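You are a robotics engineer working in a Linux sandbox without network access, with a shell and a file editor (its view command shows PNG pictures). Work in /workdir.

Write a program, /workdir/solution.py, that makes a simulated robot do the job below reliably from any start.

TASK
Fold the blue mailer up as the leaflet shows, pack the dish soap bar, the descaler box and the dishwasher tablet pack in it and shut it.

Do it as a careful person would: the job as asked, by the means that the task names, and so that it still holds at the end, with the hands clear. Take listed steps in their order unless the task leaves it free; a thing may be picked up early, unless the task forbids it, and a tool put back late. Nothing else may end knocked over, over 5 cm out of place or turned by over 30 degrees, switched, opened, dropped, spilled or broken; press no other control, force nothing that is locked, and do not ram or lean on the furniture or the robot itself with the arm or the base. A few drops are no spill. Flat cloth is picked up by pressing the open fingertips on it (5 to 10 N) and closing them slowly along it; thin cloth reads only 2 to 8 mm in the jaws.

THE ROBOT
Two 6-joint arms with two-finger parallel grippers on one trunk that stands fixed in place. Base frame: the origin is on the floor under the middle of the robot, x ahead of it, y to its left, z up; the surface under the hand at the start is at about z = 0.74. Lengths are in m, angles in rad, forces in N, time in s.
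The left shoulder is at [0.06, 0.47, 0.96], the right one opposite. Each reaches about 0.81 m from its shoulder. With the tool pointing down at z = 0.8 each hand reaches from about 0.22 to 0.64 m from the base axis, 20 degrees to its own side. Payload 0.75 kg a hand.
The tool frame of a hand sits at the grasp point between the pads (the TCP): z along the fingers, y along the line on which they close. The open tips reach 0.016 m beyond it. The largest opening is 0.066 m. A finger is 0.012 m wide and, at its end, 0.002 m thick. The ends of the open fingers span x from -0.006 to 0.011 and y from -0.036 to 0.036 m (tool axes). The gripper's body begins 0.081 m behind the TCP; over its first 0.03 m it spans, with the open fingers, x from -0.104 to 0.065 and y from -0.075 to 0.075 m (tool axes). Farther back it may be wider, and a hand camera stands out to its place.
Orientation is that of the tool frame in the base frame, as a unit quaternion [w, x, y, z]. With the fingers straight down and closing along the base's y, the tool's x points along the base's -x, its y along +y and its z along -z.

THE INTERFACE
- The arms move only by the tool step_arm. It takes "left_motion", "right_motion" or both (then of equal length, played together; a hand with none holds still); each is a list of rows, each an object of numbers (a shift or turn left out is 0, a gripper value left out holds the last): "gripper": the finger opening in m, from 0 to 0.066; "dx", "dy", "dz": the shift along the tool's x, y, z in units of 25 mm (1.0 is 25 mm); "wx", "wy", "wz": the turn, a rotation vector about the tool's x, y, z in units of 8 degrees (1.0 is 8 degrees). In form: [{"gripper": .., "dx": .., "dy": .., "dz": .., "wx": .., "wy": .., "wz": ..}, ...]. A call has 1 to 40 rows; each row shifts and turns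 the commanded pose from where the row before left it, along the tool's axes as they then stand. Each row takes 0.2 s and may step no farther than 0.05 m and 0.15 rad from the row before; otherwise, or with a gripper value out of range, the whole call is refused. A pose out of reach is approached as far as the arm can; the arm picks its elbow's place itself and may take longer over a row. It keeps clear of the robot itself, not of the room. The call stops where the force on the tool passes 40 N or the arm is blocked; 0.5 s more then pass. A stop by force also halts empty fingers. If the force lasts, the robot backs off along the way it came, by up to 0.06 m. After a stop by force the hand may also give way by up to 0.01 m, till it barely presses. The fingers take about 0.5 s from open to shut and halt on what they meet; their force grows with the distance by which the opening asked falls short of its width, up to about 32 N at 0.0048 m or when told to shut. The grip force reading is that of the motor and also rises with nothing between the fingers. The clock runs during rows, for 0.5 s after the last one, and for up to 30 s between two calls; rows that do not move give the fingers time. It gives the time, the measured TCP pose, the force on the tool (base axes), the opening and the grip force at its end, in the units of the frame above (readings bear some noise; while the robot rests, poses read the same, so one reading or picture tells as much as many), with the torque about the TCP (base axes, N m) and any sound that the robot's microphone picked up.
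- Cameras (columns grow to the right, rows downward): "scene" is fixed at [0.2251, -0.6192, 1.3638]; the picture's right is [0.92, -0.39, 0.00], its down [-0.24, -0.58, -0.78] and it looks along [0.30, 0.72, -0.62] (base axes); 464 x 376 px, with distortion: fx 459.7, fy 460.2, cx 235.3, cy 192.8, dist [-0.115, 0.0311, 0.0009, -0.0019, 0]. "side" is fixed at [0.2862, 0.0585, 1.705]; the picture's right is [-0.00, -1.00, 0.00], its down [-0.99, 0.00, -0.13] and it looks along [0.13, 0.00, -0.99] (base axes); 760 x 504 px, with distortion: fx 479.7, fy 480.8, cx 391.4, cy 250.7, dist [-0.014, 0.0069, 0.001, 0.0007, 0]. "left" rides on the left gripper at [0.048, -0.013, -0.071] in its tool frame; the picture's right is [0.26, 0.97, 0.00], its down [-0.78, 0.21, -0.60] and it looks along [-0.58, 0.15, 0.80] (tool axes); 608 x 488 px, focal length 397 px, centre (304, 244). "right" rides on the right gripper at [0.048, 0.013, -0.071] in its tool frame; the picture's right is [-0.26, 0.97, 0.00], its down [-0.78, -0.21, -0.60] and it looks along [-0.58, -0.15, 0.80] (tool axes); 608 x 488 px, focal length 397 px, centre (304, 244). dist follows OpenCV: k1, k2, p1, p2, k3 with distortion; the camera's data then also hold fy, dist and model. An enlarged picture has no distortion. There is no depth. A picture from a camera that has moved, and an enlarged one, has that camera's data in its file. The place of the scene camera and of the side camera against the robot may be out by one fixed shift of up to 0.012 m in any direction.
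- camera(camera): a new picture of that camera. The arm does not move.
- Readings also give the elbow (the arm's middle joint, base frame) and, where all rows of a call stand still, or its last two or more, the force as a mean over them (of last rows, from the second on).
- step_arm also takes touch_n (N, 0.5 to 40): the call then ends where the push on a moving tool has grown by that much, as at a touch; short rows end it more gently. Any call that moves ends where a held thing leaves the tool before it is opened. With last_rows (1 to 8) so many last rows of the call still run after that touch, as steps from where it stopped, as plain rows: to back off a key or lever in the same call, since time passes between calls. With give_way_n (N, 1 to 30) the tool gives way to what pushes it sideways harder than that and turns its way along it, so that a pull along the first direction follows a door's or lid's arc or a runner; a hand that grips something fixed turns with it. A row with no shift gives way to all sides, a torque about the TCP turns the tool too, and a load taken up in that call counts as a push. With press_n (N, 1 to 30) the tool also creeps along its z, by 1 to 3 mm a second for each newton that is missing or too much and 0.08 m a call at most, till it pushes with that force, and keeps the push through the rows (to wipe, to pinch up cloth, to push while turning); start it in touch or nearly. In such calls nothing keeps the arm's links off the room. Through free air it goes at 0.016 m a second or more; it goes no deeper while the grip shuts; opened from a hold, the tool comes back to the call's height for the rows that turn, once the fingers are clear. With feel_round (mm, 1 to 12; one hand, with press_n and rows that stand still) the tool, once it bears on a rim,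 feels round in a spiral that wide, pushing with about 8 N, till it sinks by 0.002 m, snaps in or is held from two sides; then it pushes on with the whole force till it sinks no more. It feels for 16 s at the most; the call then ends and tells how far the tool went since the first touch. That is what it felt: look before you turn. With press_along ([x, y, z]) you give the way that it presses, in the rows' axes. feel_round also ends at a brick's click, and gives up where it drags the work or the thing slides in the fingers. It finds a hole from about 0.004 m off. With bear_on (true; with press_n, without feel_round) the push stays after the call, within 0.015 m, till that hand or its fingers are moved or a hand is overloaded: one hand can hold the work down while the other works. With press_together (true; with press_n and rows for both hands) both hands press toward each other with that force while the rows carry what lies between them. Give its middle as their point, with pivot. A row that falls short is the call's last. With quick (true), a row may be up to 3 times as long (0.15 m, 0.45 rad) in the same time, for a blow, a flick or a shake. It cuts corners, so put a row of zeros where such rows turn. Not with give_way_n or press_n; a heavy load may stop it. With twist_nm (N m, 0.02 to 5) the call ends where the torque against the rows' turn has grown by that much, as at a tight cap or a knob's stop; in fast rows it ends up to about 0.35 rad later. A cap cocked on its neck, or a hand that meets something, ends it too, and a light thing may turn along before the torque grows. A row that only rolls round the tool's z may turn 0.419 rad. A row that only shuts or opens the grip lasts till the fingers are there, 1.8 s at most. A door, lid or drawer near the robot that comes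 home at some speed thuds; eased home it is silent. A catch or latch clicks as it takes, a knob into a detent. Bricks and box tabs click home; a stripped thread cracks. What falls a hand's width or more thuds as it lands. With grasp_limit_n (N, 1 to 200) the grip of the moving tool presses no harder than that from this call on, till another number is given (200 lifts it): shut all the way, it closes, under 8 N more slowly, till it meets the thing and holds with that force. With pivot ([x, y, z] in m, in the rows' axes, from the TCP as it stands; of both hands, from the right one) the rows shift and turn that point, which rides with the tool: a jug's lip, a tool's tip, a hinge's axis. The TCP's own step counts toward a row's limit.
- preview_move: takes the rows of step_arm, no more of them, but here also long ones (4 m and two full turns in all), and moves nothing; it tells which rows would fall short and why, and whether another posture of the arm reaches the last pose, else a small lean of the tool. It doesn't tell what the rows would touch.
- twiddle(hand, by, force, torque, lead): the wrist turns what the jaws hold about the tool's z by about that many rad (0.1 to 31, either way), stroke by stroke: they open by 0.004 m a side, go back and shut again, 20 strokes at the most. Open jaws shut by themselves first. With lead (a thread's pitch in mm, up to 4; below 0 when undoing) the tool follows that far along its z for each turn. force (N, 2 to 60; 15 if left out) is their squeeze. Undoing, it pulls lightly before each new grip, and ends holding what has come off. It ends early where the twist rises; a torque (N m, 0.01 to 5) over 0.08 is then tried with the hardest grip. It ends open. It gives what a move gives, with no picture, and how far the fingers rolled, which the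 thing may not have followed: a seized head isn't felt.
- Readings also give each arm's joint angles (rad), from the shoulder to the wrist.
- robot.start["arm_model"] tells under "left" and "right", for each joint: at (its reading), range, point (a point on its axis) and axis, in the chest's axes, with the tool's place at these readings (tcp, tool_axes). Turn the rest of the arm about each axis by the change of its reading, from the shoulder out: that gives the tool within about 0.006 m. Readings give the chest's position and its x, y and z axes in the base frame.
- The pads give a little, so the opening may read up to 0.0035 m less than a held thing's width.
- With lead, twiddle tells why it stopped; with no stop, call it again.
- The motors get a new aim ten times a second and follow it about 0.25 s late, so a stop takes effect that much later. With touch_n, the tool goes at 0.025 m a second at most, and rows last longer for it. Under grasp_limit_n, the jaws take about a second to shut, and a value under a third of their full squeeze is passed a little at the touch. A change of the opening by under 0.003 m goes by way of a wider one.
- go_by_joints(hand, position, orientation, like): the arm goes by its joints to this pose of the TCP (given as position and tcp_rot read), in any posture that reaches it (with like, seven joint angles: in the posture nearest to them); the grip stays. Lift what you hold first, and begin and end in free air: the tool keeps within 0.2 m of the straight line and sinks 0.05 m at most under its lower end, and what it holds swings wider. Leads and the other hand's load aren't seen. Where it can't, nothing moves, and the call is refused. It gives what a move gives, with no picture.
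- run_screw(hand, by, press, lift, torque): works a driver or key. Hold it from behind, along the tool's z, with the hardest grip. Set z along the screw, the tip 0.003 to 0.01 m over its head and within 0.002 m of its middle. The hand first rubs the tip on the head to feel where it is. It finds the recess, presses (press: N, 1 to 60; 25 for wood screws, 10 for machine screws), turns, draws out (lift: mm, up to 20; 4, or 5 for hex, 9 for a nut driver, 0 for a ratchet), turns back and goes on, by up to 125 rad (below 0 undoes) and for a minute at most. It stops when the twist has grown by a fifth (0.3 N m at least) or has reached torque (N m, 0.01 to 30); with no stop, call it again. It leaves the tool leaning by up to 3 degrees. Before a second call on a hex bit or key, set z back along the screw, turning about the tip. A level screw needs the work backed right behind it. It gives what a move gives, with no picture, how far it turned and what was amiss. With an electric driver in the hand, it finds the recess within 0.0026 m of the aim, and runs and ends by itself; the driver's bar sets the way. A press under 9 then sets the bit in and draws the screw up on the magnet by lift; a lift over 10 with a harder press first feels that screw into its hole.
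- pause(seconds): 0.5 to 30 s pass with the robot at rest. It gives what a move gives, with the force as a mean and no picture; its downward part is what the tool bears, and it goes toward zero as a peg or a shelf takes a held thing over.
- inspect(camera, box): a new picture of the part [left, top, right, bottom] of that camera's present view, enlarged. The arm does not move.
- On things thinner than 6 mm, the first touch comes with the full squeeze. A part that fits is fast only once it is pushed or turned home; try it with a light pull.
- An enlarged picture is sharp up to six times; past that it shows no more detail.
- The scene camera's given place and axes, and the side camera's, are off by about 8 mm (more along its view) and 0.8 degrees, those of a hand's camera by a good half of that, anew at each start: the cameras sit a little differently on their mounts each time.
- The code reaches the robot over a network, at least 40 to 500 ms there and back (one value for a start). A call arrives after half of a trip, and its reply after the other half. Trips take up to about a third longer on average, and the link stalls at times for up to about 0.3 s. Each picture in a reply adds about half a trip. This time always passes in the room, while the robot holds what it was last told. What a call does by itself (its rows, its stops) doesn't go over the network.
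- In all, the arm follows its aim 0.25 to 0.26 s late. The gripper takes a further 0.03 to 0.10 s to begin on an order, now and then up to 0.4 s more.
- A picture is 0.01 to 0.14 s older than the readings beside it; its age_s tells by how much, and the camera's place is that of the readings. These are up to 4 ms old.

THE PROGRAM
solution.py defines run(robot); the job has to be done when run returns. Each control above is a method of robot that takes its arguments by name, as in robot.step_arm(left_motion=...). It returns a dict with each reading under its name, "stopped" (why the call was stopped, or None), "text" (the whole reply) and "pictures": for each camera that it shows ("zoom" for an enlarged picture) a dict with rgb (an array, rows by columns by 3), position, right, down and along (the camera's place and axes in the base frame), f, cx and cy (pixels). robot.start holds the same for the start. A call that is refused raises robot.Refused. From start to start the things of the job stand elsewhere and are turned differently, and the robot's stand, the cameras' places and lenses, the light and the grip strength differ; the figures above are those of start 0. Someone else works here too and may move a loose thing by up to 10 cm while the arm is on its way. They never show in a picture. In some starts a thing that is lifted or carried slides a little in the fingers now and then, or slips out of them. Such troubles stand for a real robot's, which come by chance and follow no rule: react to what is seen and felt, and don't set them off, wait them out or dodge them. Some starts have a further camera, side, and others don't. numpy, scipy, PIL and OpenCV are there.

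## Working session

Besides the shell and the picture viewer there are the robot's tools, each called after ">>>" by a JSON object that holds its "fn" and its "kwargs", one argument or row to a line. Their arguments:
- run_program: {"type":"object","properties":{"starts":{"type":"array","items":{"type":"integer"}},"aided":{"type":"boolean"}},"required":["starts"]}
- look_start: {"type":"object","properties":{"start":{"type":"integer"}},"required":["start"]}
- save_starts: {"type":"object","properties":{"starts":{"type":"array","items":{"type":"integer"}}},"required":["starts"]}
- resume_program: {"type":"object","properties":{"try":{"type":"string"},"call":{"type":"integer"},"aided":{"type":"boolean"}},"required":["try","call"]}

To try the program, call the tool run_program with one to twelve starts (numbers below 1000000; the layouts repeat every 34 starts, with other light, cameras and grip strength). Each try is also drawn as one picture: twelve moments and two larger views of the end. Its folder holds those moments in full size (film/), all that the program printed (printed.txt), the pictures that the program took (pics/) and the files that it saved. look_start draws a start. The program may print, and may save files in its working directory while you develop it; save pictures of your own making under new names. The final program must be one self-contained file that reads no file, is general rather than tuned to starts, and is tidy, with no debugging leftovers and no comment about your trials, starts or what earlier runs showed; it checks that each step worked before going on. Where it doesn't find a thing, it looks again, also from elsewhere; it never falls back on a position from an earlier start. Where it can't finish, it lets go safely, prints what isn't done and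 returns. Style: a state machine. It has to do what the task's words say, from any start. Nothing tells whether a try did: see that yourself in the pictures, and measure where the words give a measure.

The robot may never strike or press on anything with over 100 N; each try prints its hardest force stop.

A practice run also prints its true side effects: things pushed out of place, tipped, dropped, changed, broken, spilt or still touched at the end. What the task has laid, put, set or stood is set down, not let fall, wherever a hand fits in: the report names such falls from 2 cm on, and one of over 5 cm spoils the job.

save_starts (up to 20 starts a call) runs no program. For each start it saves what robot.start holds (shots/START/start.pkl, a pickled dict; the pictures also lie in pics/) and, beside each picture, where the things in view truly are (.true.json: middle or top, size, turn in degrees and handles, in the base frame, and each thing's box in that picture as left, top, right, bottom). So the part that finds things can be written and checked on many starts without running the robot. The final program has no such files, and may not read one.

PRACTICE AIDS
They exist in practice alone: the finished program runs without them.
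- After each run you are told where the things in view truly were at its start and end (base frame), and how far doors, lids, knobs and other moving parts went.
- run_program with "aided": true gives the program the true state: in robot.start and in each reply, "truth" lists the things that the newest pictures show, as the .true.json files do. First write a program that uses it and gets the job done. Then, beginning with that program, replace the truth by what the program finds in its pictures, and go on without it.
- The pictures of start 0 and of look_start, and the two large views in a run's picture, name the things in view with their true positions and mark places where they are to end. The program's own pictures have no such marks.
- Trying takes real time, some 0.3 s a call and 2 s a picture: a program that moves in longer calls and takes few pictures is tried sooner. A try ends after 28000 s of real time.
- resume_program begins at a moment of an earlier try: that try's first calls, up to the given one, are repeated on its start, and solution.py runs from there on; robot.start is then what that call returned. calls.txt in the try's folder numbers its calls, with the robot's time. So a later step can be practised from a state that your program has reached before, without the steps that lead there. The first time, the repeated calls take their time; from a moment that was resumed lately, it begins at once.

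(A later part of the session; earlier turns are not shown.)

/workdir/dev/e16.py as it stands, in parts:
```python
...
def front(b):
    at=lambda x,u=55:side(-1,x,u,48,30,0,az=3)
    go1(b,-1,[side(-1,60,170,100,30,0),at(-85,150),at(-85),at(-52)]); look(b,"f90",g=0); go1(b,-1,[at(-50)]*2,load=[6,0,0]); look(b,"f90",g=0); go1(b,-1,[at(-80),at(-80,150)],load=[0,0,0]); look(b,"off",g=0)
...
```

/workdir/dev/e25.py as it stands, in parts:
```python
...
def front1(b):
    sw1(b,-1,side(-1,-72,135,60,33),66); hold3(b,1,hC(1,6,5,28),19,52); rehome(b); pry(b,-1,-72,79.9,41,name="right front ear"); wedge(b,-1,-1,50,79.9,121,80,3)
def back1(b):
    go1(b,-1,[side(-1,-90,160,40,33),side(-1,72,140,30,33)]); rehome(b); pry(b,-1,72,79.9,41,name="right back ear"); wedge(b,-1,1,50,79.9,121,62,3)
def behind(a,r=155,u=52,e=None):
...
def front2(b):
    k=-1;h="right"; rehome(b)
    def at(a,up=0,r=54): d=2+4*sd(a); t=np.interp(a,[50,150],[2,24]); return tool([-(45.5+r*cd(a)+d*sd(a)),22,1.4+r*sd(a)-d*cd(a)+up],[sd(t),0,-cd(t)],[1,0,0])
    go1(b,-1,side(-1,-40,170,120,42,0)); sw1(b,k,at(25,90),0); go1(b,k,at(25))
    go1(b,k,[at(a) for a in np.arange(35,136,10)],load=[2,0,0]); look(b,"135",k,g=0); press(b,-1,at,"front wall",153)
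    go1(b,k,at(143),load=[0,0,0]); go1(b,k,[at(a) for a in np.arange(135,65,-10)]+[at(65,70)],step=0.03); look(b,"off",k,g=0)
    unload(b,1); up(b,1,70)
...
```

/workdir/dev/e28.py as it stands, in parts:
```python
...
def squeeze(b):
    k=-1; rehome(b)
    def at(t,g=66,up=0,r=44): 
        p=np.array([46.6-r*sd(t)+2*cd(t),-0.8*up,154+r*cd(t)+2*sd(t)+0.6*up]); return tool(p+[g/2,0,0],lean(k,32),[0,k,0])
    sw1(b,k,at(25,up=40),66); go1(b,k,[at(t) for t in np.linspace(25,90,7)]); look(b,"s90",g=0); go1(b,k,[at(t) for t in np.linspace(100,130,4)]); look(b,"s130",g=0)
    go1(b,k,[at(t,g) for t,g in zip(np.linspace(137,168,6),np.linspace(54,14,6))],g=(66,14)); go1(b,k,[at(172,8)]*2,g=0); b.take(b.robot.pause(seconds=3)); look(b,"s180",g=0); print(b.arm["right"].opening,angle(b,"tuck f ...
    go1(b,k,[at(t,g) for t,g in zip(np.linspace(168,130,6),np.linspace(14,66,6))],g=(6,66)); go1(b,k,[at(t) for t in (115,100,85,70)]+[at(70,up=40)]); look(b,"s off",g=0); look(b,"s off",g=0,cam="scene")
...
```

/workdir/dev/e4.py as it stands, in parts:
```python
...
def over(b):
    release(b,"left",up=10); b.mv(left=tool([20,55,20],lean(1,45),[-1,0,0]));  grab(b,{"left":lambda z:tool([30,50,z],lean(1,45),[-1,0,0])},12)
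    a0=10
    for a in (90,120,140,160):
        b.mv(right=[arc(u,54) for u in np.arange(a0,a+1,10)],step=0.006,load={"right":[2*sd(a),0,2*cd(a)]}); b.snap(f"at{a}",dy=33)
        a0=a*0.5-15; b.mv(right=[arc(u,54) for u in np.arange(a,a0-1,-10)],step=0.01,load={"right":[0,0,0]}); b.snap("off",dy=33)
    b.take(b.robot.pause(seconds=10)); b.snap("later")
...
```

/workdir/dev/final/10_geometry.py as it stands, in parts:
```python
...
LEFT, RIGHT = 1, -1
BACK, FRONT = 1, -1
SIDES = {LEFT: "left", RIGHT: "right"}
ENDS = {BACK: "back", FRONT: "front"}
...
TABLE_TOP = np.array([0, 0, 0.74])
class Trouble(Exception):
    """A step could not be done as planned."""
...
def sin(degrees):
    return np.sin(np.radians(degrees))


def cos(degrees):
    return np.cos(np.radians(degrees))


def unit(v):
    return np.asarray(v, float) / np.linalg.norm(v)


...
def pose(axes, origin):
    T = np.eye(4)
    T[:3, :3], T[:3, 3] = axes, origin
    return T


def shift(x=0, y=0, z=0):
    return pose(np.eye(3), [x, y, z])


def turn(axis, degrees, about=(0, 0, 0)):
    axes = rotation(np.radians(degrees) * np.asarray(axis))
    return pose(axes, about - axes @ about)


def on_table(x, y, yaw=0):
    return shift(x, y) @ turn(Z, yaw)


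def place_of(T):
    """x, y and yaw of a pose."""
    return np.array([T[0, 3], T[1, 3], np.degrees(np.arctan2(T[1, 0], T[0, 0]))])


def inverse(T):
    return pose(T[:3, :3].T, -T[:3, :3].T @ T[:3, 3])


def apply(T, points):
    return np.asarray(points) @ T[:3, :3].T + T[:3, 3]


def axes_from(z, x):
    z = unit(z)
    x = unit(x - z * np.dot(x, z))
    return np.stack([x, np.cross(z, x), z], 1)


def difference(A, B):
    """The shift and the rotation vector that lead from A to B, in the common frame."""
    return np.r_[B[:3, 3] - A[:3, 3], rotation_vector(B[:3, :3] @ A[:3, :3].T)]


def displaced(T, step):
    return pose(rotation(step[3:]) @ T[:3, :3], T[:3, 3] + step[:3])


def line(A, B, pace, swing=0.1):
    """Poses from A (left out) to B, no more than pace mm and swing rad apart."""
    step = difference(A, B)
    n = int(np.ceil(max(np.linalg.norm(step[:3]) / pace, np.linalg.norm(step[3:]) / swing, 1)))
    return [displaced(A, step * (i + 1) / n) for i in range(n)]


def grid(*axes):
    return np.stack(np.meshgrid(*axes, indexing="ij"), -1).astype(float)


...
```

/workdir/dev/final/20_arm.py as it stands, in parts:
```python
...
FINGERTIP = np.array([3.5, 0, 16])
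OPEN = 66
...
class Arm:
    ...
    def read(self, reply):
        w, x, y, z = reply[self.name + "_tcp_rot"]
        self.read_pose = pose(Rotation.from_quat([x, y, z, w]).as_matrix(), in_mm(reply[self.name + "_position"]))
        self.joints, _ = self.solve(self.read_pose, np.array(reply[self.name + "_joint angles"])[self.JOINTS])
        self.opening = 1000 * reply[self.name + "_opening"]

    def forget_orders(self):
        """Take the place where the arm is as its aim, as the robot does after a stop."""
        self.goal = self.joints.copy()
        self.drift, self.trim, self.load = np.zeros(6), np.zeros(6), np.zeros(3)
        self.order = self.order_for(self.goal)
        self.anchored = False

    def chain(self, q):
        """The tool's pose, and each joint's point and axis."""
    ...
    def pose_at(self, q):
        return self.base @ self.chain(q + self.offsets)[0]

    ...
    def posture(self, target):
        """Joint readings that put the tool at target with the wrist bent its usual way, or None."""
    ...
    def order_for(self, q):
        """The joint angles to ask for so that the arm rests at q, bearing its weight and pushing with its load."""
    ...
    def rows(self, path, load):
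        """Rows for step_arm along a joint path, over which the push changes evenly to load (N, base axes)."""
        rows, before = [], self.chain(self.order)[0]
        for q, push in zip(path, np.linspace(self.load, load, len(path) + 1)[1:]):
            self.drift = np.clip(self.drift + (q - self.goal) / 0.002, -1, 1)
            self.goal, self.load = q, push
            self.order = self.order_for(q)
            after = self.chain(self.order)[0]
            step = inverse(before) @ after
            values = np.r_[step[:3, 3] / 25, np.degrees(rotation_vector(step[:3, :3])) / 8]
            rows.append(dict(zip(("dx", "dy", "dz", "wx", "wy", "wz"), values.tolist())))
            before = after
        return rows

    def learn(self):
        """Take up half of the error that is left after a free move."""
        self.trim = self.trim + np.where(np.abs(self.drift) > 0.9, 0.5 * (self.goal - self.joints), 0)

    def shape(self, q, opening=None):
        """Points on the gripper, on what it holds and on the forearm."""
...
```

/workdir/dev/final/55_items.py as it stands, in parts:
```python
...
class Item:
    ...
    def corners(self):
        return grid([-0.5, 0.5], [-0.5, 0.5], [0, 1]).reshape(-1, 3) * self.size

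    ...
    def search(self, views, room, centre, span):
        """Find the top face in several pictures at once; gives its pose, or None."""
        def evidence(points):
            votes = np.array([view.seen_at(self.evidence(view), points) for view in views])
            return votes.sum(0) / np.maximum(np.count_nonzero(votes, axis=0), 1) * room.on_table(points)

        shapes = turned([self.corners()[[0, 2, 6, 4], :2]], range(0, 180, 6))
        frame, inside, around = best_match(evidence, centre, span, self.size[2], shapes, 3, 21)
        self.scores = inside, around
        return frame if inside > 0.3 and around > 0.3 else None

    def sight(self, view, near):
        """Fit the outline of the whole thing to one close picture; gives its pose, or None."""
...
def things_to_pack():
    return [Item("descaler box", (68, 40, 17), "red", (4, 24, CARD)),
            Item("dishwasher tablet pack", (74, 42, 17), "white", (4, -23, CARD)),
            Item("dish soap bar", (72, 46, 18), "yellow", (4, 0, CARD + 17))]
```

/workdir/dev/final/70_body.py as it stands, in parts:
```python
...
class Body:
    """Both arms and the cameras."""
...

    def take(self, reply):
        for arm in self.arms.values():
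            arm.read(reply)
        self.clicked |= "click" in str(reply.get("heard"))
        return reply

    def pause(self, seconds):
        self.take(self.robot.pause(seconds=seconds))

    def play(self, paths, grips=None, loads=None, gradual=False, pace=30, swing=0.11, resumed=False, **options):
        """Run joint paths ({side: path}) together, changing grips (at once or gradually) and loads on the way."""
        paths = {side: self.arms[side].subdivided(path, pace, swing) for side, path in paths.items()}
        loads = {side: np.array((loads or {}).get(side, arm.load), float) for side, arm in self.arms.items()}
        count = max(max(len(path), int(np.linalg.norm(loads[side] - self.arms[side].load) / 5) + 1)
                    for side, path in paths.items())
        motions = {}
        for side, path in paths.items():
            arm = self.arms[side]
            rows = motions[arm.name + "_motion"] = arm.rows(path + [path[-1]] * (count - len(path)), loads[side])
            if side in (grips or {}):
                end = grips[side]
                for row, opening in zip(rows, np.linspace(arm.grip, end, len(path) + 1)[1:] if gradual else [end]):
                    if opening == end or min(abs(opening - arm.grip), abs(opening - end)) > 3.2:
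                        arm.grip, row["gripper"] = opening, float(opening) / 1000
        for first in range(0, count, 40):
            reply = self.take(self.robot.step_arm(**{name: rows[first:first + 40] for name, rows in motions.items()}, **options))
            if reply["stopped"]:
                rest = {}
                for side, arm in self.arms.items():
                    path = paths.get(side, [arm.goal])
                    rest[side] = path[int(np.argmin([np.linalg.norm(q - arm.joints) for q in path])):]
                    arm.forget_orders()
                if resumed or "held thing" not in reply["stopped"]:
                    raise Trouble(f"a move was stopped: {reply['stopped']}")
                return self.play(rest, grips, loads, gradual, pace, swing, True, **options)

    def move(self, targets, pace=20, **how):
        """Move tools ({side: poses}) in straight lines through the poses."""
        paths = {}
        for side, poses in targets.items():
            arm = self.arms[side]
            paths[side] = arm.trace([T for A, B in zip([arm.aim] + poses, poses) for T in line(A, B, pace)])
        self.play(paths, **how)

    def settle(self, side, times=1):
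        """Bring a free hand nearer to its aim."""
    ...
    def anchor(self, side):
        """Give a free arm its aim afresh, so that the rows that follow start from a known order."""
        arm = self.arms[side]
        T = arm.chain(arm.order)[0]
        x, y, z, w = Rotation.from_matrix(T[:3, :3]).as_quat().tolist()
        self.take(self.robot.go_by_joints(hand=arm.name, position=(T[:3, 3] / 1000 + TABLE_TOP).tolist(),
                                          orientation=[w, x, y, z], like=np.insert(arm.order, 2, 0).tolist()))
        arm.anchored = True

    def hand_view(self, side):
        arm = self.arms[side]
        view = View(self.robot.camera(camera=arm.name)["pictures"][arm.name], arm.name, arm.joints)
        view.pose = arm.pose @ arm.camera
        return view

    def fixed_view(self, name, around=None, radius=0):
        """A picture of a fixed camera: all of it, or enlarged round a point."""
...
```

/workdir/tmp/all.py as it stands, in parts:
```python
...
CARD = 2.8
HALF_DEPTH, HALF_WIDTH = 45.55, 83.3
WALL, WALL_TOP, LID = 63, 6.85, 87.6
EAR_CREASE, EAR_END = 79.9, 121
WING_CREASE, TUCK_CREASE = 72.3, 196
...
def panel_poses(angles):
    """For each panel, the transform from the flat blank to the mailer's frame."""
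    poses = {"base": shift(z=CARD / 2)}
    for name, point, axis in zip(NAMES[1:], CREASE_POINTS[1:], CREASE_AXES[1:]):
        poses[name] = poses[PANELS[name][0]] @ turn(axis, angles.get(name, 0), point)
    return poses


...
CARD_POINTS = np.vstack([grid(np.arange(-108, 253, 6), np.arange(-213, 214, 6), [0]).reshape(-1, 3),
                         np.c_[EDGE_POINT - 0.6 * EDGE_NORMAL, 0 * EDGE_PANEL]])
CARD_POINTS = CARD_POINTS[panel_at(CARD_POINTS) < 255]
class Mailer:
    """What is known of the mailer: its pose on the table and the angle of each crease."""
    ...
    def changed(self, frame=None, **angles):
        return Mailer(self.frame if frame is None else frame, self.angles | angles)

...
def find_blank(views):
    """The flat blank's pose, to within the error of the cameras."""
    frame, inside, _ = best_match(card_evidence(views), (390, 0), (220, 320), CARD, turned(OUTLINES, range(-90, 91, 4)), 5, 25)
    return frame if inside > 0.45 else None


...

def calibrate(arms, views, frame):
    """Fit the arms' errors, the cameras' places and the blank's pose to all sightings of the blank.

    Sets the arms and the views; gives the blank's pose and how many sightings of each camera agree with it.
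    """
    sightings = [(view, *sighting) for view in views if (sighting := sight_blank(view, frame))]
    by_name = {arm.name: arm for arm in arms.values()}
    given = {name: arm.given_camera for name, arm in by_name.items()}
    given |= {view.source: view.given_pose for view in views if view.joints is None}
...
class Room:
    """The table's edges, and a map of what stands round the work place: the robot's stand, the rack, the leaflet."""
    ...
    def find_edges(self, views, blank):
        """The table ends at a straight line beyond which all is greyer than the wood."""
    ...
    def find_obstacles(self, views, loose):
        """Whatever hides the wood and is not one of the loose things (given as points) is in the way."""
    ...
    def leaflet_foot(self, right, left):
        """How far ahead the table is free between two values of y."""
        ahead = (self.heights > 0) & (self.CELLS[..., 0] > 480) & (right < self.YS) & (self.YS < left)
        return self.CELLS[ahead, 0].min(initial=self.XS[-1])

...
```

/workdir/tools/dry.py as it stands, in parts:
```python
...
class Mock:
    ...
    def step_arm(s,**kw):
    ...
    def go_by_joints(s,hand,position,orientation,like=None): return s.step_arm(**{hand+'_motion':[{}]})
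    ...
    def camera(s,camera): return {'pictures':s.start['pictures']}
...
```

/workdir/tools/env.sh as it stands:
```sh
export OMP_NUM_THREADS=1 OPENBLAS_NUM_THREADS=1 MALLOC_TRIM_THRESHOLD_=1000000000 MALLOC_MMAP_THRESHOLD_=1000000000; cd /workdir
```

```bash
cd /workdir; . tools/env.sh; python3 - <<'EOF'
p='dev/final/55_items.py'; s=open(p).read()
s=s.replace("""            return votes.sum(0) / np.maximum(np.count_nonzero(votes, axis=0), 1) * room.on_table(points)""","""            weights = (votes != 0) + 1.5 * (votes > 0.9)
            return (weights * votes).sum(0) / np.maximum(weights.sum(0), 1) * room.on_table(points)""")
s=s.replace("        self.scores = inside, around\n","        self.scores = inside, around  # DEV\n")
open(p,'w').write(s)
p='dev/final/20_arm.py'; s=open(p).read()
a=s.index("            self.order = self.order_for(q)\n            after"); b=s.index("            step = inverse(before) @ after")
s=s[:a]+'''            change = self.order_for(q) - self.order
            size = difference(before, self.chain(self.order + change)[0])
            self.order = self.order + change / max(1, np.linalg.norm(size[:3]) / 47, np.linalg.norm(size[3:]) / 0.143)
            after = self.chain(self.order)[0]
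'''+s[b:]
open(p,'w').write(s)
p='dev/final/70_body.py'; s=open(p).read()
s=s.replace('''    def take(self, reply):
        for arm''','''    def call(self, control, **arguments):
        try:
            return self.take(getattr(self.robot, control)(**arguments))
        except self.robot.Refused as refusal:
            for arm in self.arms.values():
                arm.forget_orders()
            raise Trouble(f"{control} was refused: {refusal}") from None

    def take(self, reply):
        for arm''')
s=s.replace("self.take(self.robot.pause(seconds=seconds))",'self.call("pause", seconds=seconds)')
s=s.replace("reply = self.take(self.robot.step_arm(**{name: rows[first:first + 40] for name, rows in motions.items()}, **options))",'reply = self.call("step_arm", **{name: rows[first:first + 40] for name, rows in motions.items()}, **options)')
s=s.replace('''        self.take(self.robot.go_by_joints(hand=arm.name, position=(T[:3, 3] / 1000 + TABLE_TOP).tolist(),
                                          orientation=[w, x, y, z], like=np.insert(arm.order, 2, 0).tolist()))
''','''        self.call("go_by_joints", hand=arm.name, position=(T[:3, 3] / 1000 + TABLE_TOP).tolist(),
                  orientation=[w, x, y, z], like=np.insert(arm.order, 2, 0).tolist())
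''')
open(p,'w').write(s)
EOF
cat > dev/final/75_poses.py <<'EOF'
# ---------------------------------------------------------------- poses of a hand, in the mailer's frame

def fingertips(point, direction, across, offset=0):
    """The tool pose that puts the shut fingertips, or the tip of one open finger at an offset, at a point."""
    axes = axes_from(direction, np.asarray(across, float))
    return pose(axes, point - axes @ (FINGERTIP + offset * Y))


def from_side(side, point, dip, housing=BACK, veer=0, roll=0, offset=0):
    """A hand that points inward and down; a positive offset names its lower finger, a negative one the upper."""
    direction = [sin(veer) * cos(dip), -side * cos(veer) * cos(dip), -sin(dip)]
    axes = axes_from(direction, -housing * np.array([cos(veer), side * sin(veer), 0]))
    return fingertips(point, direction, axes @ [cos(roll), side * sin(roll), 0], side * housing * offset)


def pressing(side, x, out, z, lean):
    """An open hand that leans outward, with both fingertips on a level face."""
    return fingertips([x, side * out, z + 5 * sin(lean)], [0, -side * sin(lean), -cos(lean)], side * Y)


def behind_wall(end, angle, radius, gap, y):
    """A point outside an end wall that stands at an angle."""
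    return np.array([end * (HALF_DEPTH + radius * cos(angle) + gap * sin(angle)), y,
                     CARD / 2 + radius * sin(angle) - gap * cos(angle)])


def on_front_wall(side, angle):
    """A pinch on the front wall from above and from the side."""
    up = np.array([-cos(angle), 0, sin(angle)])
    radius, out = (32, 42) if side == LEFT else (45, 33)
    return fingertips(behind_wall(FRONT, angle, radius, 0, side * out), -cos(42) * up - side * sin(42) * Y, side * Y)


def behind_ear(side, end, angle):
    """A shut hand just outside an ear that is folded by an angle."""
    wall = 85 if end == BACK else 87
    inward = np.array([-end * sin(wall), 0, cos(wall)])
    root = behind_wall(end, wall, np.interp(angle, [0, 90], [11, 28]) if end == BACK else 24, 0, side * EAR_CREASE)
    point = root + (32 * cos(angle) + 4 * sin(angle)) * side * Y + (32 * sin(angle) - 4 * cos(angle)) * inward
    dip, veer, roll = (31, -12, 20) if end == BACK else (35, 8, 0)
    return from_side(side, point, np.interp(angle, [0, 90], [38, dip]), BACK, np.interp(angle, [-30, 70], [veer, 10]), roll)


def on_flap(outer, top, inner, radius):
    """How far out and up a point on the outside of the inner wall lies, with the side flap's creases at these angles."""
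    angle = outer + top + inner
    return np.array([HALF_WIDTH + WALL * cos(outer) + WALL_TOP * cos(outer + top) + radius * cos(angle) + 2 * sin(angle),
                     CARD / 2 + WALL * sin(outer) + WALL_TOP * sin(outer + top) + radius * sin(angle) - 2 * cos(angle)])


def at_flap(side, place, dip, offset, x=-6):
    """A hand that works on a side flap, with a fingertip at place (out, up); it leans away from the lid."""
    point = np.array([x, side * place[0], place[1]])
    T = from_side(side, point, dip, FRONT, offset=offset)
    return turn(T[:3, 1], 13, point) @ T


def over_item(frame, back=0):
    """A grasp across a thing from above, or a pose back from it; the hand leans away from the lid."""
    return frame @ fingertips([0, 0, 4.5], [sin(14), 0, -cos(14)], X) @ shift(z=-back)


def on_tuck(side, tuck=0, back=89):
    """A pinch on the tuck flap from the side, with the lid upright."""
    grip = fingertips([TUCK_CREASE + 28, side * 36, 0], [-cos(76), -side * sin(76), 0], [sin(76), -side * cos(76), 0])
    return panel_poses({"back": back, "tuck": tuck})["tuck"] @ grip


def behind_wing(side, angle):
    """A shut hand just outside a wing of the upright lid."""
    touch = np.clip(angle / 15, 0, 1)
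    point = [46.6 - 38 * sin(angle) + (6 - 9 * touch) * cos(angle),
             side * (WING_CREASE + 38 * cos(angle) + (3 - 4 * touch) * sin(angle)), 114]
    return from_side(side, point, 15, FRONT, np.interp(angle, [0, 120], [-10, 16]), 10)


def astride(x, z, opening, pitch=0, y=-8, lean=16):
    """The right hand from above, open along x, with its rear fingertip at x and z."""
    direction = turn(Y, -pitch)[:3, :3] @ [0, sin(lean), -cos(lean)]
    middle = np.array([x, y, z]) - opening / 2 * np.array([cos(pitch), 0, sin(pitch)]) - 5 * sin(lean) * direction
    return fingertips(middle, direction, -Y)


def astride_tuck(slope, tuck, radius, pitch, back=85, opening=43):
    """The front fingertip on the tuck flap and the rear one on the lid, which has come down by slope from upright."""
    T = panel_poses({"back": back, "lid": slope + 90 - back, "tuck": tuck})["tuck"]
    x, _, z = apply(T, [TUCK_CREASE + radius, 0, -CARD / 2])
    return astride(x + opening * cos(pitch), z + opening * sin(pitch), opening, pitch)


def on_lid(lid, back, opening=OPEN, pitch=0, radius=58):
    x, _, z = apply(panel_poses({"back": back, "lid": lid})["lid"], [HALF_DEPTH + WALL + radius, 0, -CARD / 2])
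    return astride(x, z, opening, pitch)


def viewpoint(arm, direction, housing, target, distance):
    """A pose whose camera sees target from a distance, clear of the fingers; directions are (ahead, inward, up)."""
    mirror = np.array([1, -arm.side, 1])
    axes = axes_from(mirror * direction, -mirror * housing)
    eye = target - distance * axes @ arm.camera[:3, :3] @ unit([0, -0.15, 1])
    return pose(axes, eye - axes @ arm.camera[:3, 3])


EOF
cat > dev/final/80_worker.py <<'EOF'
# ---------------------------------------------------------------- working on the mailer

class Worker:
    """Moves the hands round the mailer without touching anything, holds it, and keeps track of it."""

    CLEARANCE = 18
    SURVEY = [((0, 0.3, -1), (1, 0.7, 0), (440, 10), 380), ((0, 0.25, -1), (1, 0, 0), (560, 100), 380),
              ((0, 0, -1), (1, 0, 0), (510, 280), 380), ((0, 0.35, -1), (0, -1, 0), (350, 290), 330),
              ((-0.4, 0, -1), (1, 0, 0), (340, 280), 330), ((0, 0.6, -1), (0.3, 1, 0), (350, 40), 380)]
    LOOKS = [[((-0.3, 1, -0.55), (1, 0, 0), (25, 40, 50), 260), ((-0.3, 1, -1), (1, 0, 0), (25, 40, 50), 280)],
             [((0, 0.45, -1), (1, 0.3, 0), (0, 60, 20), 270), ((0, 0.7, -1), (1, 0, 0), (0, 60, 20), 300)]]

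    def __init__(self, robot):
        self.body = Body(robot)
        self.arms = self.body.arms
        self.room, self.mailer, self.items = Room(), None, things_to_pack()
        self.holds = {LEFT: None, RIGHT: None}
        self.doubts = {}

    def surroundings(self, side, without=None):
        points = [self.arms[-side].shape(self.arms[-side].joints)]
        points += [item.points() for item in self.items if item.frame is not None and item is not without]
        return cKDTree(np.vstack(points + ([self.mailer.points()] if self.mailer else [])))

    def clearance(self, side, q, grip, surroundings):
        points = self.arms[side].shape(q, grip)
        return min(self.room.clearance(points), points[:, 2].min(), surroundings.query(points, distance_upper_bound=60)[0].min())

    def is_free(self, side, T, grip, margin, without=None):
        q = self.arms[side].posture(T)
        return q is not None and q[4] > 0.25 and self.clearance(side, q, grip, self.surroundings(side, without)) > margin

    def rest_pose(self, side):
        return pose(axes_from(np.array([0, -0.2 * side, -1]), -X), [370, side * 330, 270])

    def route(self, side, target, grip):
        """The shortest joint path to target that keeps clear of everything."""
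        arm, around = self.arms[side], self.surroundings(side)

        def near(T):
            poses = shift(z=60) @ T, T @ shift(z=-70), shift(y=80 * side, z=30) @ T, shift(z=130) @ T
            return [[]] + [[q] for q in map(arm.posture, poses) if q is not None]

        ends = [arm.goal, arm.posture(target)]
        if ends[1] is None:
            raise Trouble(f"the {arm.name} arm cannot reach {np.round(target[:3, 3])}")
        slack = [(arm.pose_at(q)[:3, 3], min(self.clearance(side, q, g, around) for g in grips))
                 for q, grips in zip(ends, ([arm.grip, grip], [grip]))]
        legs = {}

        def margin(a, b):
            key = a.tobytes(), b.tobytes()
            if key not in legs:
                margins = []
                for q in np.linspace(a, b, int(np.abs((b - a) * [5, 5, 4, 2, 2, 1]).max() / 0.2) + 3)[1:]:
                    place = arm.pose_at(q)[:3, 3]
                    wanted = min([self.CLEARANCE] + [room - 3 + 0.2 * np.linalg.norm(place - at) for at, room in slack])
                    margins.append(self.clearance(side, q, grip, around) - wanted)
                legs[key] = min(margins)
            return legs[key]

        routes = [[ends[0], *away, *middle, *toward, ends[1]] for away, middle, toward
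                  in itertools.product(near(arm.aim), ([], [arm.posture(self.rest_pose(side))]), near(target))]
        routes.sort(key=lambda path: np.abs(np.diff(path, axis=0) * [3, 3, 3, 1, 1, 1]).max(1).sum() + 0.1 * len(path))
        for tolerance in (0, 5, 10):
            for path in routes:
                if all(margin(a, b) >= -tolerance for a, b in zip(path, path[1:])):
                    return path[1:]
        raise Trouble(f"the {arm.name} hand has no free way to {np.round(target[:3, 3])}")

    def travel(self, side, target, grip):
        arm = self.arms[side]
        self.body.play({side: self.route(side, target, grip)}, {side: grip})
        if not arm.anchored and not self.holds[-side]:
            self.body.anchor(side)
        arm.learn()

    def reach(self, side, T, grip):
        self.travel(side, self.mailer.frame @ T, grip)

    def go(self, side, poses, grip=None, load=None, **how):
        """Move a hand in straight lines through poses in the mailer's frame."""
        frame = self.mailer.frame
        self.body.move({side: [frame @ T for T in poses]}, grips={} if grip is None else {side: grip},
                       loads={} if load is None else {side: frame[:3, :3] @ load}, **how)

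    def aim(self, side):
        return inverse(self.mailer.frame) @ self.arms[side].aim

    def press(self, side, name, T, force, grip=OPEN):
        """Hold the mailer down with the fingertips."""
        self.release(side)
        self.reach(side, shift(z=35) @ T, grip)
        self.go(side, [shift(z=7) @ T])
        self.body.settle(side)
        self.holds[side] = name
        self.go(side, [T], pace=3)
        self.go(side, [T], load=-force * Z)

    def pinch(self, side, name, T, approach, force):
        """Take hold of a panel and bear down on it."""
        self.release(side)
        self.reach(side, approach @ T, 50)
        self.go(side, [T])
        self.body.settle(side)
        self.holds[side] = name
        self.go(side, [T, T], grip=0)
        if not 1 < self.arms[side].opening < 5:
            raise Trouble(f"the {SIDES[side]} hand did not get hold of the {name}")
        self.go(side, [T], load=-force * Z)

    def withdraw(self, side, grip):
        arm = self.arms[side]
        self.body.move({side: [arm.aim] * 2}, grips={side: grip}, loads={side: np.zeros(3)})
        self.holds[side] = None
        self.body.move({side: [shift(*35 * (Z - arm.aim[:3, 2])) @ arm.aim]})

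    def release(self, side):
        if self.holds[side]:
            self.withdraw(side, max(self.arms[side].grip, 50))

    def survey_views(self, distance=1.0):
        """Pictures of the whole table from high up, by both hands and by the fixed cameras."""
        views = []
        for direction, housing, (x, y), reach in self.SURVEY:
            for side, arm in self.arms.items():
                T = viewpoint(arm, direction, housing, np.array([x, side * y, 0]), reach * distance)
                if self.is_free(side, T, OPEN, self.CLEARANCE):
                    self.travel(side, T, OPEN)
                    views.append(self.body.hand_view(side))
        for side in SIDES:
            self.travel(side, self.rest_pose(side), OPEN)
        return views + [self.body.fixed_view(name) for name in self.body.fixed]

    def look(self, side, choices):
        """A picture from the first of some viewpoints that the hand can take, in a list; else an empty list."""
        for direction, housing, (x, out, z), distance in choices:
            target = apply(self.mailer.frame, [x, side * out, z])
            T = viewpoint(self.arms[side], direction, housing, target, distance)
            if self.is_free(side, T, OPEN, self.CLEARANCE):
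                self.travel(side, T, OPEN)
                return [self.body.hand_view(side)]
        return []

    def fixed_views(self, radius=190):
        return [self.body.fixed_view(name, apply(self.mailer.frame, [20, 0, 50]), radius) for name in self.body.fixed]

    def expect(self, angles, doubt=30):
        """Note the angles that the next moves should leave, and how far from them the creases may be."""
        self.mailer = self.mailer.changed(**angles)
        self.doubts |= dict.fromkeys(angles, doubt)

    def measure(self, *lookers):
        """Look at the mailer, with these free hands too, and bring its pose and its angles up to date."""
        views = [view for side in lookers for choices in self.LOOKS for view in self.look(side, choices)]
        views += [self.body.hand_view(side) for side, arm in self.arms.items() if side not in lookers and arm.grip > 30]
        self.mailer = self.track(views + self.fixed_views())
        self.doubts = {}
        return self.mailer.angles

    def track(self, views):
        return self.mailer


EOF
cat > dev/final/90_job.py <<'EOF'
# ---------------------------------------------------------------- the job

class Job(Worker):
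    """A state machine. Each state does one step and tells whether it saw it done; if not, the step is tried again."""

    TRIES = 4
    CALIBRATION = [((0, 0.2, -1), (1, 0, 0), (70, 40, 0), 260), ((0, 0.2, -1), (1, 0, 0), (0, 130, 0), 190),
                   ((-0.3, 0.1, -1), (1, 1, 0), (90, 80, 0), 220), ((0, 0.35, -1), (0, 1, 0), (30, 40, 0), 280),
                   ((0, 0, -1), (0, 1, 0), (100, 80, 0), 210), ((0.25, 0.15, -1), (-1, 0, 0), (20, 100, 0), 210),
                   ((0, 1, -2), (-1, 1, 0), (0, 90, 0), 270), ((0, 1, -1.2), (-1, 0, -0.3), (20, 70, 0), 270),
                   ((-0.3, 1, -0.7), (-1, 0, -1), (10, 80, 0), 270), ((0, 1, -0.4), (-1, 0, -1), (10, 70, 0), 280),
                   ((0, 1, -0.75), (0, 0, -1), (30, 110, 0), 260), ((0, 1, -0.5), (1, 0, -1), (60, 80, 0), 250),
                   ((0, 1, -0.65), (1, 0, 0), (10, 60, 0), 290), ((0, 1, -1), (1, 0, 0), (50, 40, 0), 260)]
    STATES = {
        "survey the table": ("survey",),
        "make room": ("make_room",),
        "lay the blank straight": ("place_blank",),
        "calibrate": ("calibrate",),
        "lift the front wall": ("lift_wall", FRONT),
        "lift the back wall": ("lift_wall", BACK),
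        "stand the back wall up": ("stand_back_wall",),
        "stand the front wall up": ("stand_front_wall",),
        "fold the right ears in": ("fold_ears", RIGHT),
        "raise the right wall": ("raise_side", RIGHT),
        "lock the right wall": ("lock_side", RIGHT),
        "fold the left ears in": ("fold_ears", LEFT),
        "raise the left wall": ("raise_side", LEFT),
        "lock the left wall": ("lock_side", LEFT),
        "pack the descaler box": ("pack", 0),
        "pack the tablet pack": ("pack", 1),
        "pack the soap bar": ("pack", 2),
        "fold the left wing": ("fold_wing", LEFT),
        "fold the right wing": ("fold_wing", RIGHT),
        "shut the lid": ("shut",)}
    NEXT = dict(zip(STATES, [*STATES, "done"][1:]))

    def __init__(self, robot):
        super().__init__(robot)
        self.state, self.tries = "survey the table", 0

    def run(self):
        while self.state != "done":
            if self.step(self.state):
                self.state, self.tries = self.NEXT[self.state], 0
            else:
                self.tries += 1
                if self.tries == self.TRIES:
                    return self.give_up()

    def step(self, state):
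        method, *arguments = self.STATES[state]
        try:
            return getattr(self, method)(*arguments)
        except Trouble as trouble:
            print(f"{state}: {trouble}")
            self.recover()
            return False

    def recover(self):
        try:
            for side in SIDES:
                self.withdraw(side, OPEN)
            if self.mailer:
                self.measure(RIGHT)
        except Trouble as trouble:
            print(f"while letting go: {trouble}")

    def give_up(self):
        self.recover()
        states = list(self.STATES)
        print("Not done:", ", ".join(states[states.index(self.state):]))

    # ------------------------------------------------------------ getting ready

    def survey(self):
        views = self.survey_views(1 - 0.08 * self.tries)
        frame = find_blank(views)
        if frame is None:
            return False
        frame = self.calibrate_on(views, frame, 1)
        if frame is None:
            return False
        self.room.find_edges(views, frame)
        for item in self.items:
            item.frame = item.search(views, self.room, (470, 10), (260, 430))
        if any(item.frame is None for item in self.items):
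            return False
        self.mailer = Mailer(frame)
        self.room.find_obstacles(views, np.vstack([self.mailer.points()] + [item.points() for item in self.items]))
        return True

    def calibrate_on(self, views, frame, least):
        frame, agreeing = calibrate(self.arms, views, frame)
        self.body.fixed_poses |= {view.source: view.pose for view in views if view.joints is None and agreeing[view.source]}
        self.agreeing = agreeing  # DEV
        return frame if min(agreeing[name] for name in SIDES.values()) >= least else None

    def first_place(self):
        """Where the end walls are raised: the hand needs room behind the lid."""
        y = min(0, self.room.rack - 300)
        return on_table(max(min(self.room.leaflet_foot(y - 230, y + 100) - 265, 375), self.room.front + 100, 300), y)

    def second_place(self):
        """Where the rest is done: the hands need room at the sides and in front."""
        return on_table(np.clip(self.first_place()[0, 3], 365, 390), min(20, self.room.rack - 320))

    def work_area(self):
        """The part of the table that the blank and the prying hand pass over."""
        first = self.first_place()
        frames = line(self.mailer.frame, first, 10, 0.04) + line(first, self.second_place(), 10)
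        prying = apply(first, grid(np.arange(-95, 96, 10), np.arange(-250, -100, 10), [0]).reshape(-1, 3))
        return cKDTree(np.vstack([apply(frame, CARD_POINTS[::3]) for frame in frames] + [prying])[:, :2])

    def make_room(self):
        area = self.work_area()
        for item in self.items:
            if area.query(item.points()[:, :2])[0].min() < 12:
                side = self.pick_up(item)
                self.set_down(side, item, self.free_place(side, item, area), 50)
                self.travel(side, self.rest_pose(side), OPEN)
        return True

    def place_blank(self):
        goal = self.first_place()
        if is_near(self.mailer.frame, goal, 12, 3):
            return True
        side = LEFT if goal[1, 3] + self.mailer.frame[1, 3] > 40 else RIGHT
        self.press(side, "blank", pressing(side, 20, 50, CARD, 22), 8)
        self.slide(side, goal)
        self.release(side)
        self.doubts = {"pose": 15}
        self.measure(side)
        self.travel(side, self.rest_pose(side), OPEN)
        return is_near(self.mailer.frame, goal, 12, 3)

    def slide(self, side, goal, lift=0):
        """Take the mailer to another place on the table with the hand that holds it."""
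        grip = self.aim(side)
        self.body.move({side: [shift(z=lift) @ frame @ grip for frame in line(self.mailer.frame, goal, 10, 0.04)]})
        self.mailer = self.mailer.changed(goal)

    def calibrate(self):
        views = self.fixed_views(260)
        for side in SIDES:
            for choice in self.CALIBRATION:
                views += self.look(side, [choice])
            self.travel(side, self.rest_pose(side), OPEN)
        frame = self.calibrate_on(views + self.fixed_views(260), self.mailer.frame, 6)
        if frame is not None:
            self.mailer = Mailer(frame)
        return frame is not None

    # ------------------------------------------------------------ the end walls

    def hold_down(self, name, T, force, grip=OPEN):
        if self.holds[LEFT] != name:
            self.press(LEFT, name, T, force, grip)
            self.measure(RIGHT)

    def lift_wall(self, end):
        """Pry up the wall's right ear, slide a finger in under the wall and heave it up."""
        def finger(out, z, x=72):
            return from_side(RIGHT, [end * x, -out, z], 33, offset=OPEN / 2)

        def under_wall(angle, out):
            return finger(out, 0.5 + 50 * sin(angle), HALF_DEPTH + 50 * cos(angle) + 4 * sin(angle))

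        name, peak, rest = ENDS[end], *((62, 29) if end == BACK else (80, 49))
        self.hold_down("base", pressing(LEFT, 6, 5, CARD, 28), 19, 52)
        self.reach(RIGHT, finger(EAR_END + 16, 45), OPEN)
        self.go(RIGHT, [finger(EAR_END + 8, 8)])
        self.body.settle(RIGHT, 2)
        self.go(RIGHT, [finger(EAR_END + 6, 4), finger(EAR_END + 4, 1)], pace=3)
        self.go(RIGHT, [finger(EAR_END + 4, 1)], load=-3 * Z)
        self.go(RIGHT, [finger(EAR_END, 1)] * 2, load=7 * Y - 3 * Z)
        crease = -apply(inverse(self.mailer.frame) @ self.arms[RIGHT].pose, FINGERTIP - OPEN / 2 * Y)[1] - 41
        self.go(RIGHT, [finger(crease + 41 * cos(a), 0.8 + 41 * sin(a)) for a in np.linspace(7.6, 38, 5)], load=[0, 3.3, -1.6])
        self.go(RIGHT, [finger(EAR_END + 5, 20), finger(EAR_END + 12, 10), finger(EAR_END + 9, 5)], load=0 * Z)
        self.go(RIGHT, [finger(EAR_END - 12, 5)], pace=5)
        self.expect({name: rest, f"right {name} ear": 8})
        self.go(RIGHT, [under_wall(4, 101), under_wall(3, 86)], pace=7, load=2 * Y)
        self.go(RIGHT, [under_wall(2, 80), under_wall(2, 76), under_wall(2, 75)], load=5 * Y)
        self.go(RIGHT, [under_wall(4, 75), under_wall(6, 74)], load=3 * (Y + Z))
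        self.go(RIGHT, [under_wall(a, 74) for a in range(10, peak + 1, 10)], load=[-3 * end * sin(peak), 0, 3 * cos(peak)])
        self.body.pause(3)
        self.go(RIGHT, [under_wall(a, 74) for a in np.arange(peak - 10, peak / 2 - 15, -10)], load=0 * Z)
        self.go(RIGHT, [under_wall(peak / 2 - 14, 150)])
        return self.measure(RIGHT)[name] > 0.65 * rest

    def overbend(self, on_wall, peak):
        """Press an end wall far past upright, so that it springs back to upright."""
        self.go(RIGHT, [on_wall(138)], load=-4 * Z)
        self.go(RIGHT, [on_wall(a) for a in np.linspace(141, peak, 6)], load=-(19 + 3 * self.tries) * Z)
        self.body.pause(3)
        self.go(RIGHT, [on_wall(peak - 11)], load=0 * Z)

    def stand_back_wall(self):
        def behind_lid(angle, radius=155, out=52, dip=None):
            point = behind_wall(BACK, angle, radius, np.interp(angle, [20, 90, 150], [14, 9, 5]), -out)
            return from_side(RIGHT, point, dip or np.interp(angle, [15, 50, 100, 150], [35, 18, 18, 28]))

        def on_wall(angle):
            return behind_lid(angle, 53, 35, np.interp(angle, [134, 155], [42, 66]))

        self.hold_down("left flap", pressing(LEFT, 0, 138, CARD, 38), 20)
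        start = max(self.mailer.angles["back"] - 13, 14)
        self.reach(RIGHT, behind_lid(start + 10, out=165), 0)
        self.go(RIGHT, [behind_lid(start, out=160), behind_lid(start)])
        self.expect({"back": 130, "lid": 5})
        self.go(RIGHT, [behind_lid(a) for a in [*np.arange(start + 10, 126, 10), 130]], pace=30)
        self.measure()
        self.go(RIGHT, [behind_lid(130 + 4 * s, 155 - 102 * s, 52 - 17 * s, 24 + 18 * s) for s in np.linspace(0, 1, 9)[1:]])
        self.expect({"back": 88, "lid": 3, "left back ear": -22, "right back ear": -22})
        self.overbend(on_wall, 157 + 2 * self.tries)
        self.go(RIGHT, [on_wall(a) for a in (135, 120, 110, 100, 90)]
                + [behind_lid(80, 56, 40, 42), behind_lid(55, 66, 45, 42), behind_lid(55, 66, 160, 42)])
        return self.measure(RIGHT)["back"] > 82

    def stand_front_wall(self):
        def on_wall(angle):
            lean = np.interp(angle, [50, 150], [2, 24])
            return fingertips(behind_wall(FRONT, angle, 54, 2 + 4 * sin(angle), 22), [sin(lean), 0, -cos(lean)], X)

        self.hold_down("left flap", pressing(LEFT, 0, 138, CARD, 38), 20)
        start = self.mailer.angles["front"] - 24
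        self.reach(RIGHT, shift(z=80) @ on_wall(start), 0)
        self.go(RIGHT, [on_wall(start)])
        self.expect({"front": 88, "left front ear": -22, "right front ear": -22})
        self.go(RIGHT, [on_wall(a) for a in np.linspace(start + 10, 135, 11)], load=2 * X)
        self.overbend(on_wall, 153 + 2 * self.tries)
        self.go(RIGHT, [on_wall(a) for a in range(135, 60, -10)] + [shift(z=70) @ on_wall(65)], pace=30)
        return self.measure(RIGHT)["front"] > 82

    # ------------------------------------------------------------ the side walls

    def hold_front_wall(self, side):
        if self.holds[side] == "front wall":
            return
        self.release(side)
        self.release(-side)
        self.measure(side)
        self.pinch(side, "front wall", on_front_wall(side, np.clip(self.mailer.angles["front"], 85, 90)),
                   shift(-3, 32 * side, 60), 12)
        self.measure(-side)
        if not is_near(self.mailer.frame, self.second_place(), 15, 3.5):
            self.travel(-side, self.rest_pose(-side), OPEN)
            grip = self.aim(side)
            self.go(side, [shift(z=4) @ grip], load=0 * Z)
            self.slide(side, self.second_place())
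            self.go(side, [grip], load=-12 * Z)
            self.measure(-side)

    def fold_ears(self, side):
        self.hold_front_wall(-side)
        ears = {end: f"{SIDES[side]} {ENDS[end]} ear" for end in (FRONT, BACK)}
        for end, name in ears.items():
            if self.mailer.angles[name] < 55:
                start = behind_ear(side, end, -45)
                self.reach(side, shift(26 * end, 55 * side, 30) @ start, 0)
                self.go(side, [shift(26 * end, 20 * side) @ start, shift(24 * end) @ start, start])
                self.expect({name: 78}, 50)
                self.go(side, [behind_ear(side, end, a) for a in np.linspace(-35, 142, 14)])
                self.body.pause(1)
                self.go(side, [behind_ear(side, end, a) for a in np.linspace(127, 60, 7)]
                        + [shift(0, 60 * side, 30) @ behind_ear(side, end, 60)])
        angles = self.measure(side)
        return min(angles[name] for name in ears.values()) > 55

    def raise_side(self, side):
        """Tilt the mailer, bring a finger under the side flap, and fold the flap up and over."""
        def tilted(share):
            return turn(X, side * share * (12 if side == RIGHT else 20), [0, 217 if side == RIGHT else -84.7, 0])

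        def under_flap(angle, tilt=0, out=0, up=0, radius=None):
            u, z = on_flap(angle, 0, 0, (radius or np.interp(angle, [15, 55], [98, 114])) - WALL - WALL_TOP)
            _, y, z = apply(tilted(tilt), [0, side * (u + out), z + up])
            return at_flap(side, (side * y, z), 33, OPEN / 2)

        def rolling(angle):
            return at_flap(side, (81.5 - 50 * sin(angle) + 2 * cos(angle), 66 + 50 * cos(angle) + 2 * sin(angle)), 33, OPEN / 2)

        name = SIDES[side]
        self.hold_front_wall(-side)
        grip, frame = self.aim(-side), self.mailer.frame
        self.reach(side, under_flap(0, 1, 75, 25), OPEN)
        self.go(-side, [tilted(share) @ grip for share in (0.25, 0.5, 0.75, 1)], load=-1 * Z)
        self.go(side, [under_flap(0, 1, 58, -32), under_flap(0, 1, 0, -32)])
        self.expect({name + " outer": 50, name + " top": 28, name + " inner": 8})
        shares = np.linspace(1, 0, 9)[1:]
        self.body.move({-side: [frame @ tilted(share) @ grip for share in shares],
                        side: [frame @ under_flap(55 - 71 * share, share) for share in shares]}, 100, loads={-side: -12 * Z})
        self.go(side, [under_flap(a, radius=116) for a in np.linspace(60, 88, 5)])
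        self.go(side, [rolling(a) for a in np.linspace(10, 70, 5)])
        self.go(side, [rolling(a) for a in np.linspace(55, 10, 4)] + [under_flap(a, radius=116) for a in (80, 70, 60)]
                + [at_flap(side, place, 33, OPEN / 2) for place in ((190, 110), (200, 130))], pace=30)
        return self.measure(side)[name + " outer"] > 30

    def nudge_back_wall(self):
        def finger(x, out):
            return from_side(RIGHT, [x, -out, 160], 25, FRONT, roll=15, offset=OPEN / 2)

        self.reach(RIGHT, finger(105, 135), OPEN)
        self.go(RIGHT, [finger(105, 52)], pace=30)
        self.go(RIGHT, [finger(24, 52)], pace=10)
        self.go(RIGHT, [finger(75, 52), finger(75, 140)], pace=30)

    def lock_side(self, side):
        """Roll the inner wall down inside, pinch both walls together and push the tab into its slot."""
        def pinching(z, out=75, opening=10):
            return at_flap(side, (out, z), 90, -opening / 2)

        def inside(angle):
            top = np.interp(angle, [120, 165], [88, 84])
            return on_flap(90, top, angle - top, 54)

        name = SIDES[side]
        self.hold_front_wall(-side)
        if side == RIGHT:
            self.nudge_back_wall()
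        self.reach(side, at_flap(side, (175, 105), 68, -OPEN / 2), OPEN)
        self.expect({name + " outer": 90, name + " top": 82, name + " inner": 98}, 50)
        self.go(side, [at_flap(side, on_flap(*crease), dip, -OPEN / 2) for *crease, dip in (
            (36, 25, 5, 46, 68), (50, 28, 8, 45, 68), (65, 32, 11, 44, 68), (80, 35, 13, 44, 68), (93, 36, 13, 44, 68),
            (93, 50, 14, 44, 69), (92, 64, 14, 44, 71), (92, 78, 14, 44, 74), (91, 92, 14, 46, 78), (90, 95, 18, 49, 81),
            (90, 95, 25, 53, 84))])
        self.go(side, [at_flap(side, inside(120 + 42 * s), 84 + 6 * s, -(OPEN - 36 * s) / 2) for s in np.linspace(0, 1, 8)[1:]],
                grip=30, gradual=True)
        self.body.clicked = False
        for _ in range(2):
            self.go(side, [pinching(12)] * 2, grip=0, load=0 * Z, grasp_limit_n=200)
            for z, force in ((10, 8), (7, 13)):
                if not self.body.clicked:
                    self.go(side, [pinching(z)] * 2, grip=0, load=-force * Z, grasp_limit_n=10)
            if self.body.clicked:
                break
            self.go(side, [pinching(12, 73, 16)] * 2, grip=16, load=0 * Z)
        self.body.move({side: [self.arms[side].pose]}, grips={side: 0}, loads={side: -5 * Z}, grasp_limit_n=200)
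        self.go(side, [pinching(20)] * 2, grip=45, load=0 * Z)
        self.go(side, [shift(x=-10) @ pinching(100, 78)])
        if self.body.clicked:
            self.expect({f"{name} {end} ear": 90 for end in ENDS.values()}, 1)
        return self.measure(side)[name + " outer"] > 80 and self.body.clicked

    # ------------------------------------------------------------ the things to pack

    def grasps(self, item, frame, sides=tuple(SIDES)):
        """The ways (side, the thing's frame) in which a hand can take a thing that lies at frame; the easiest first."""
        ways = [(side, way) for side in sides for way in (frame, frame @ turn(Z, 180))
                if all(self.is_free(side, over_item(way, back), OPEN, 2, item) for back in (0, 40, 110))
                and self.room.clearance(self.arms[side].shape(self.arms[side].posture(over_item(way)), OPEN)) > 10]
        return sorted(ways, key=lambda way: -way[0] * frame[1, 3] - 100 * way[1][0, 0])

    def free_place(self, side, item, area=None):
        """The nearest place out of the way at which a thing can be set down and picked up again."""
        x, y, yaw = place_of(item.frame)
        others = cKDTree(np.vstack([other.points() for other in self.items if other is not item] + [self.mailer.points()]))
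        places = grid(np.arange(240, 600, 15), np.arange(-480, 480, 15), [-60, -30, 0, 30, 60, 90, -90]).reshape(-1, 3)
        for place in places[np.argsort(np.linalg.norm(places[:, :2] - [x, y], axis=1) + 0.2 * np.abs(places[:, 2]))]:
            frame = on_table(*place)
            points = apply(frame, item.corners()[::2] * [[1], [1], [1], [1]])
            points = np.vstack([points, (points + points[[1, 3, 0, 2]]) / 2])
            if (self.room.on_table(points, 15).all() and self.room.clearance(points) > 20 and others.query(points)[0].min() > 30
                    and (area is None or area.query(points[:, :2])[0].min() > 24)
                    and any(way is frame for _, way in self.grasps(item, frame, [side]))):
                return frame
        raise Trouble(f"there is no free place for the {item.name}")

    def find_again(self, item):
        for side in SIDES:
            self.release(side)
        frame = item.search(self.survey_views(), self.room, (470, 10), (260, 430))
        if frame is None:
            raise Trouble(f"the {item.name} is not to be seen")
        item.frame = frame

    def sight_item(self, side, item):
        """Look at a thing from where the hand is; tells whether it still lies where it was thought to."""
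        view = self.body.hand_view(side)
        frame = item.sight(view, item.frame)
        if frame is None:
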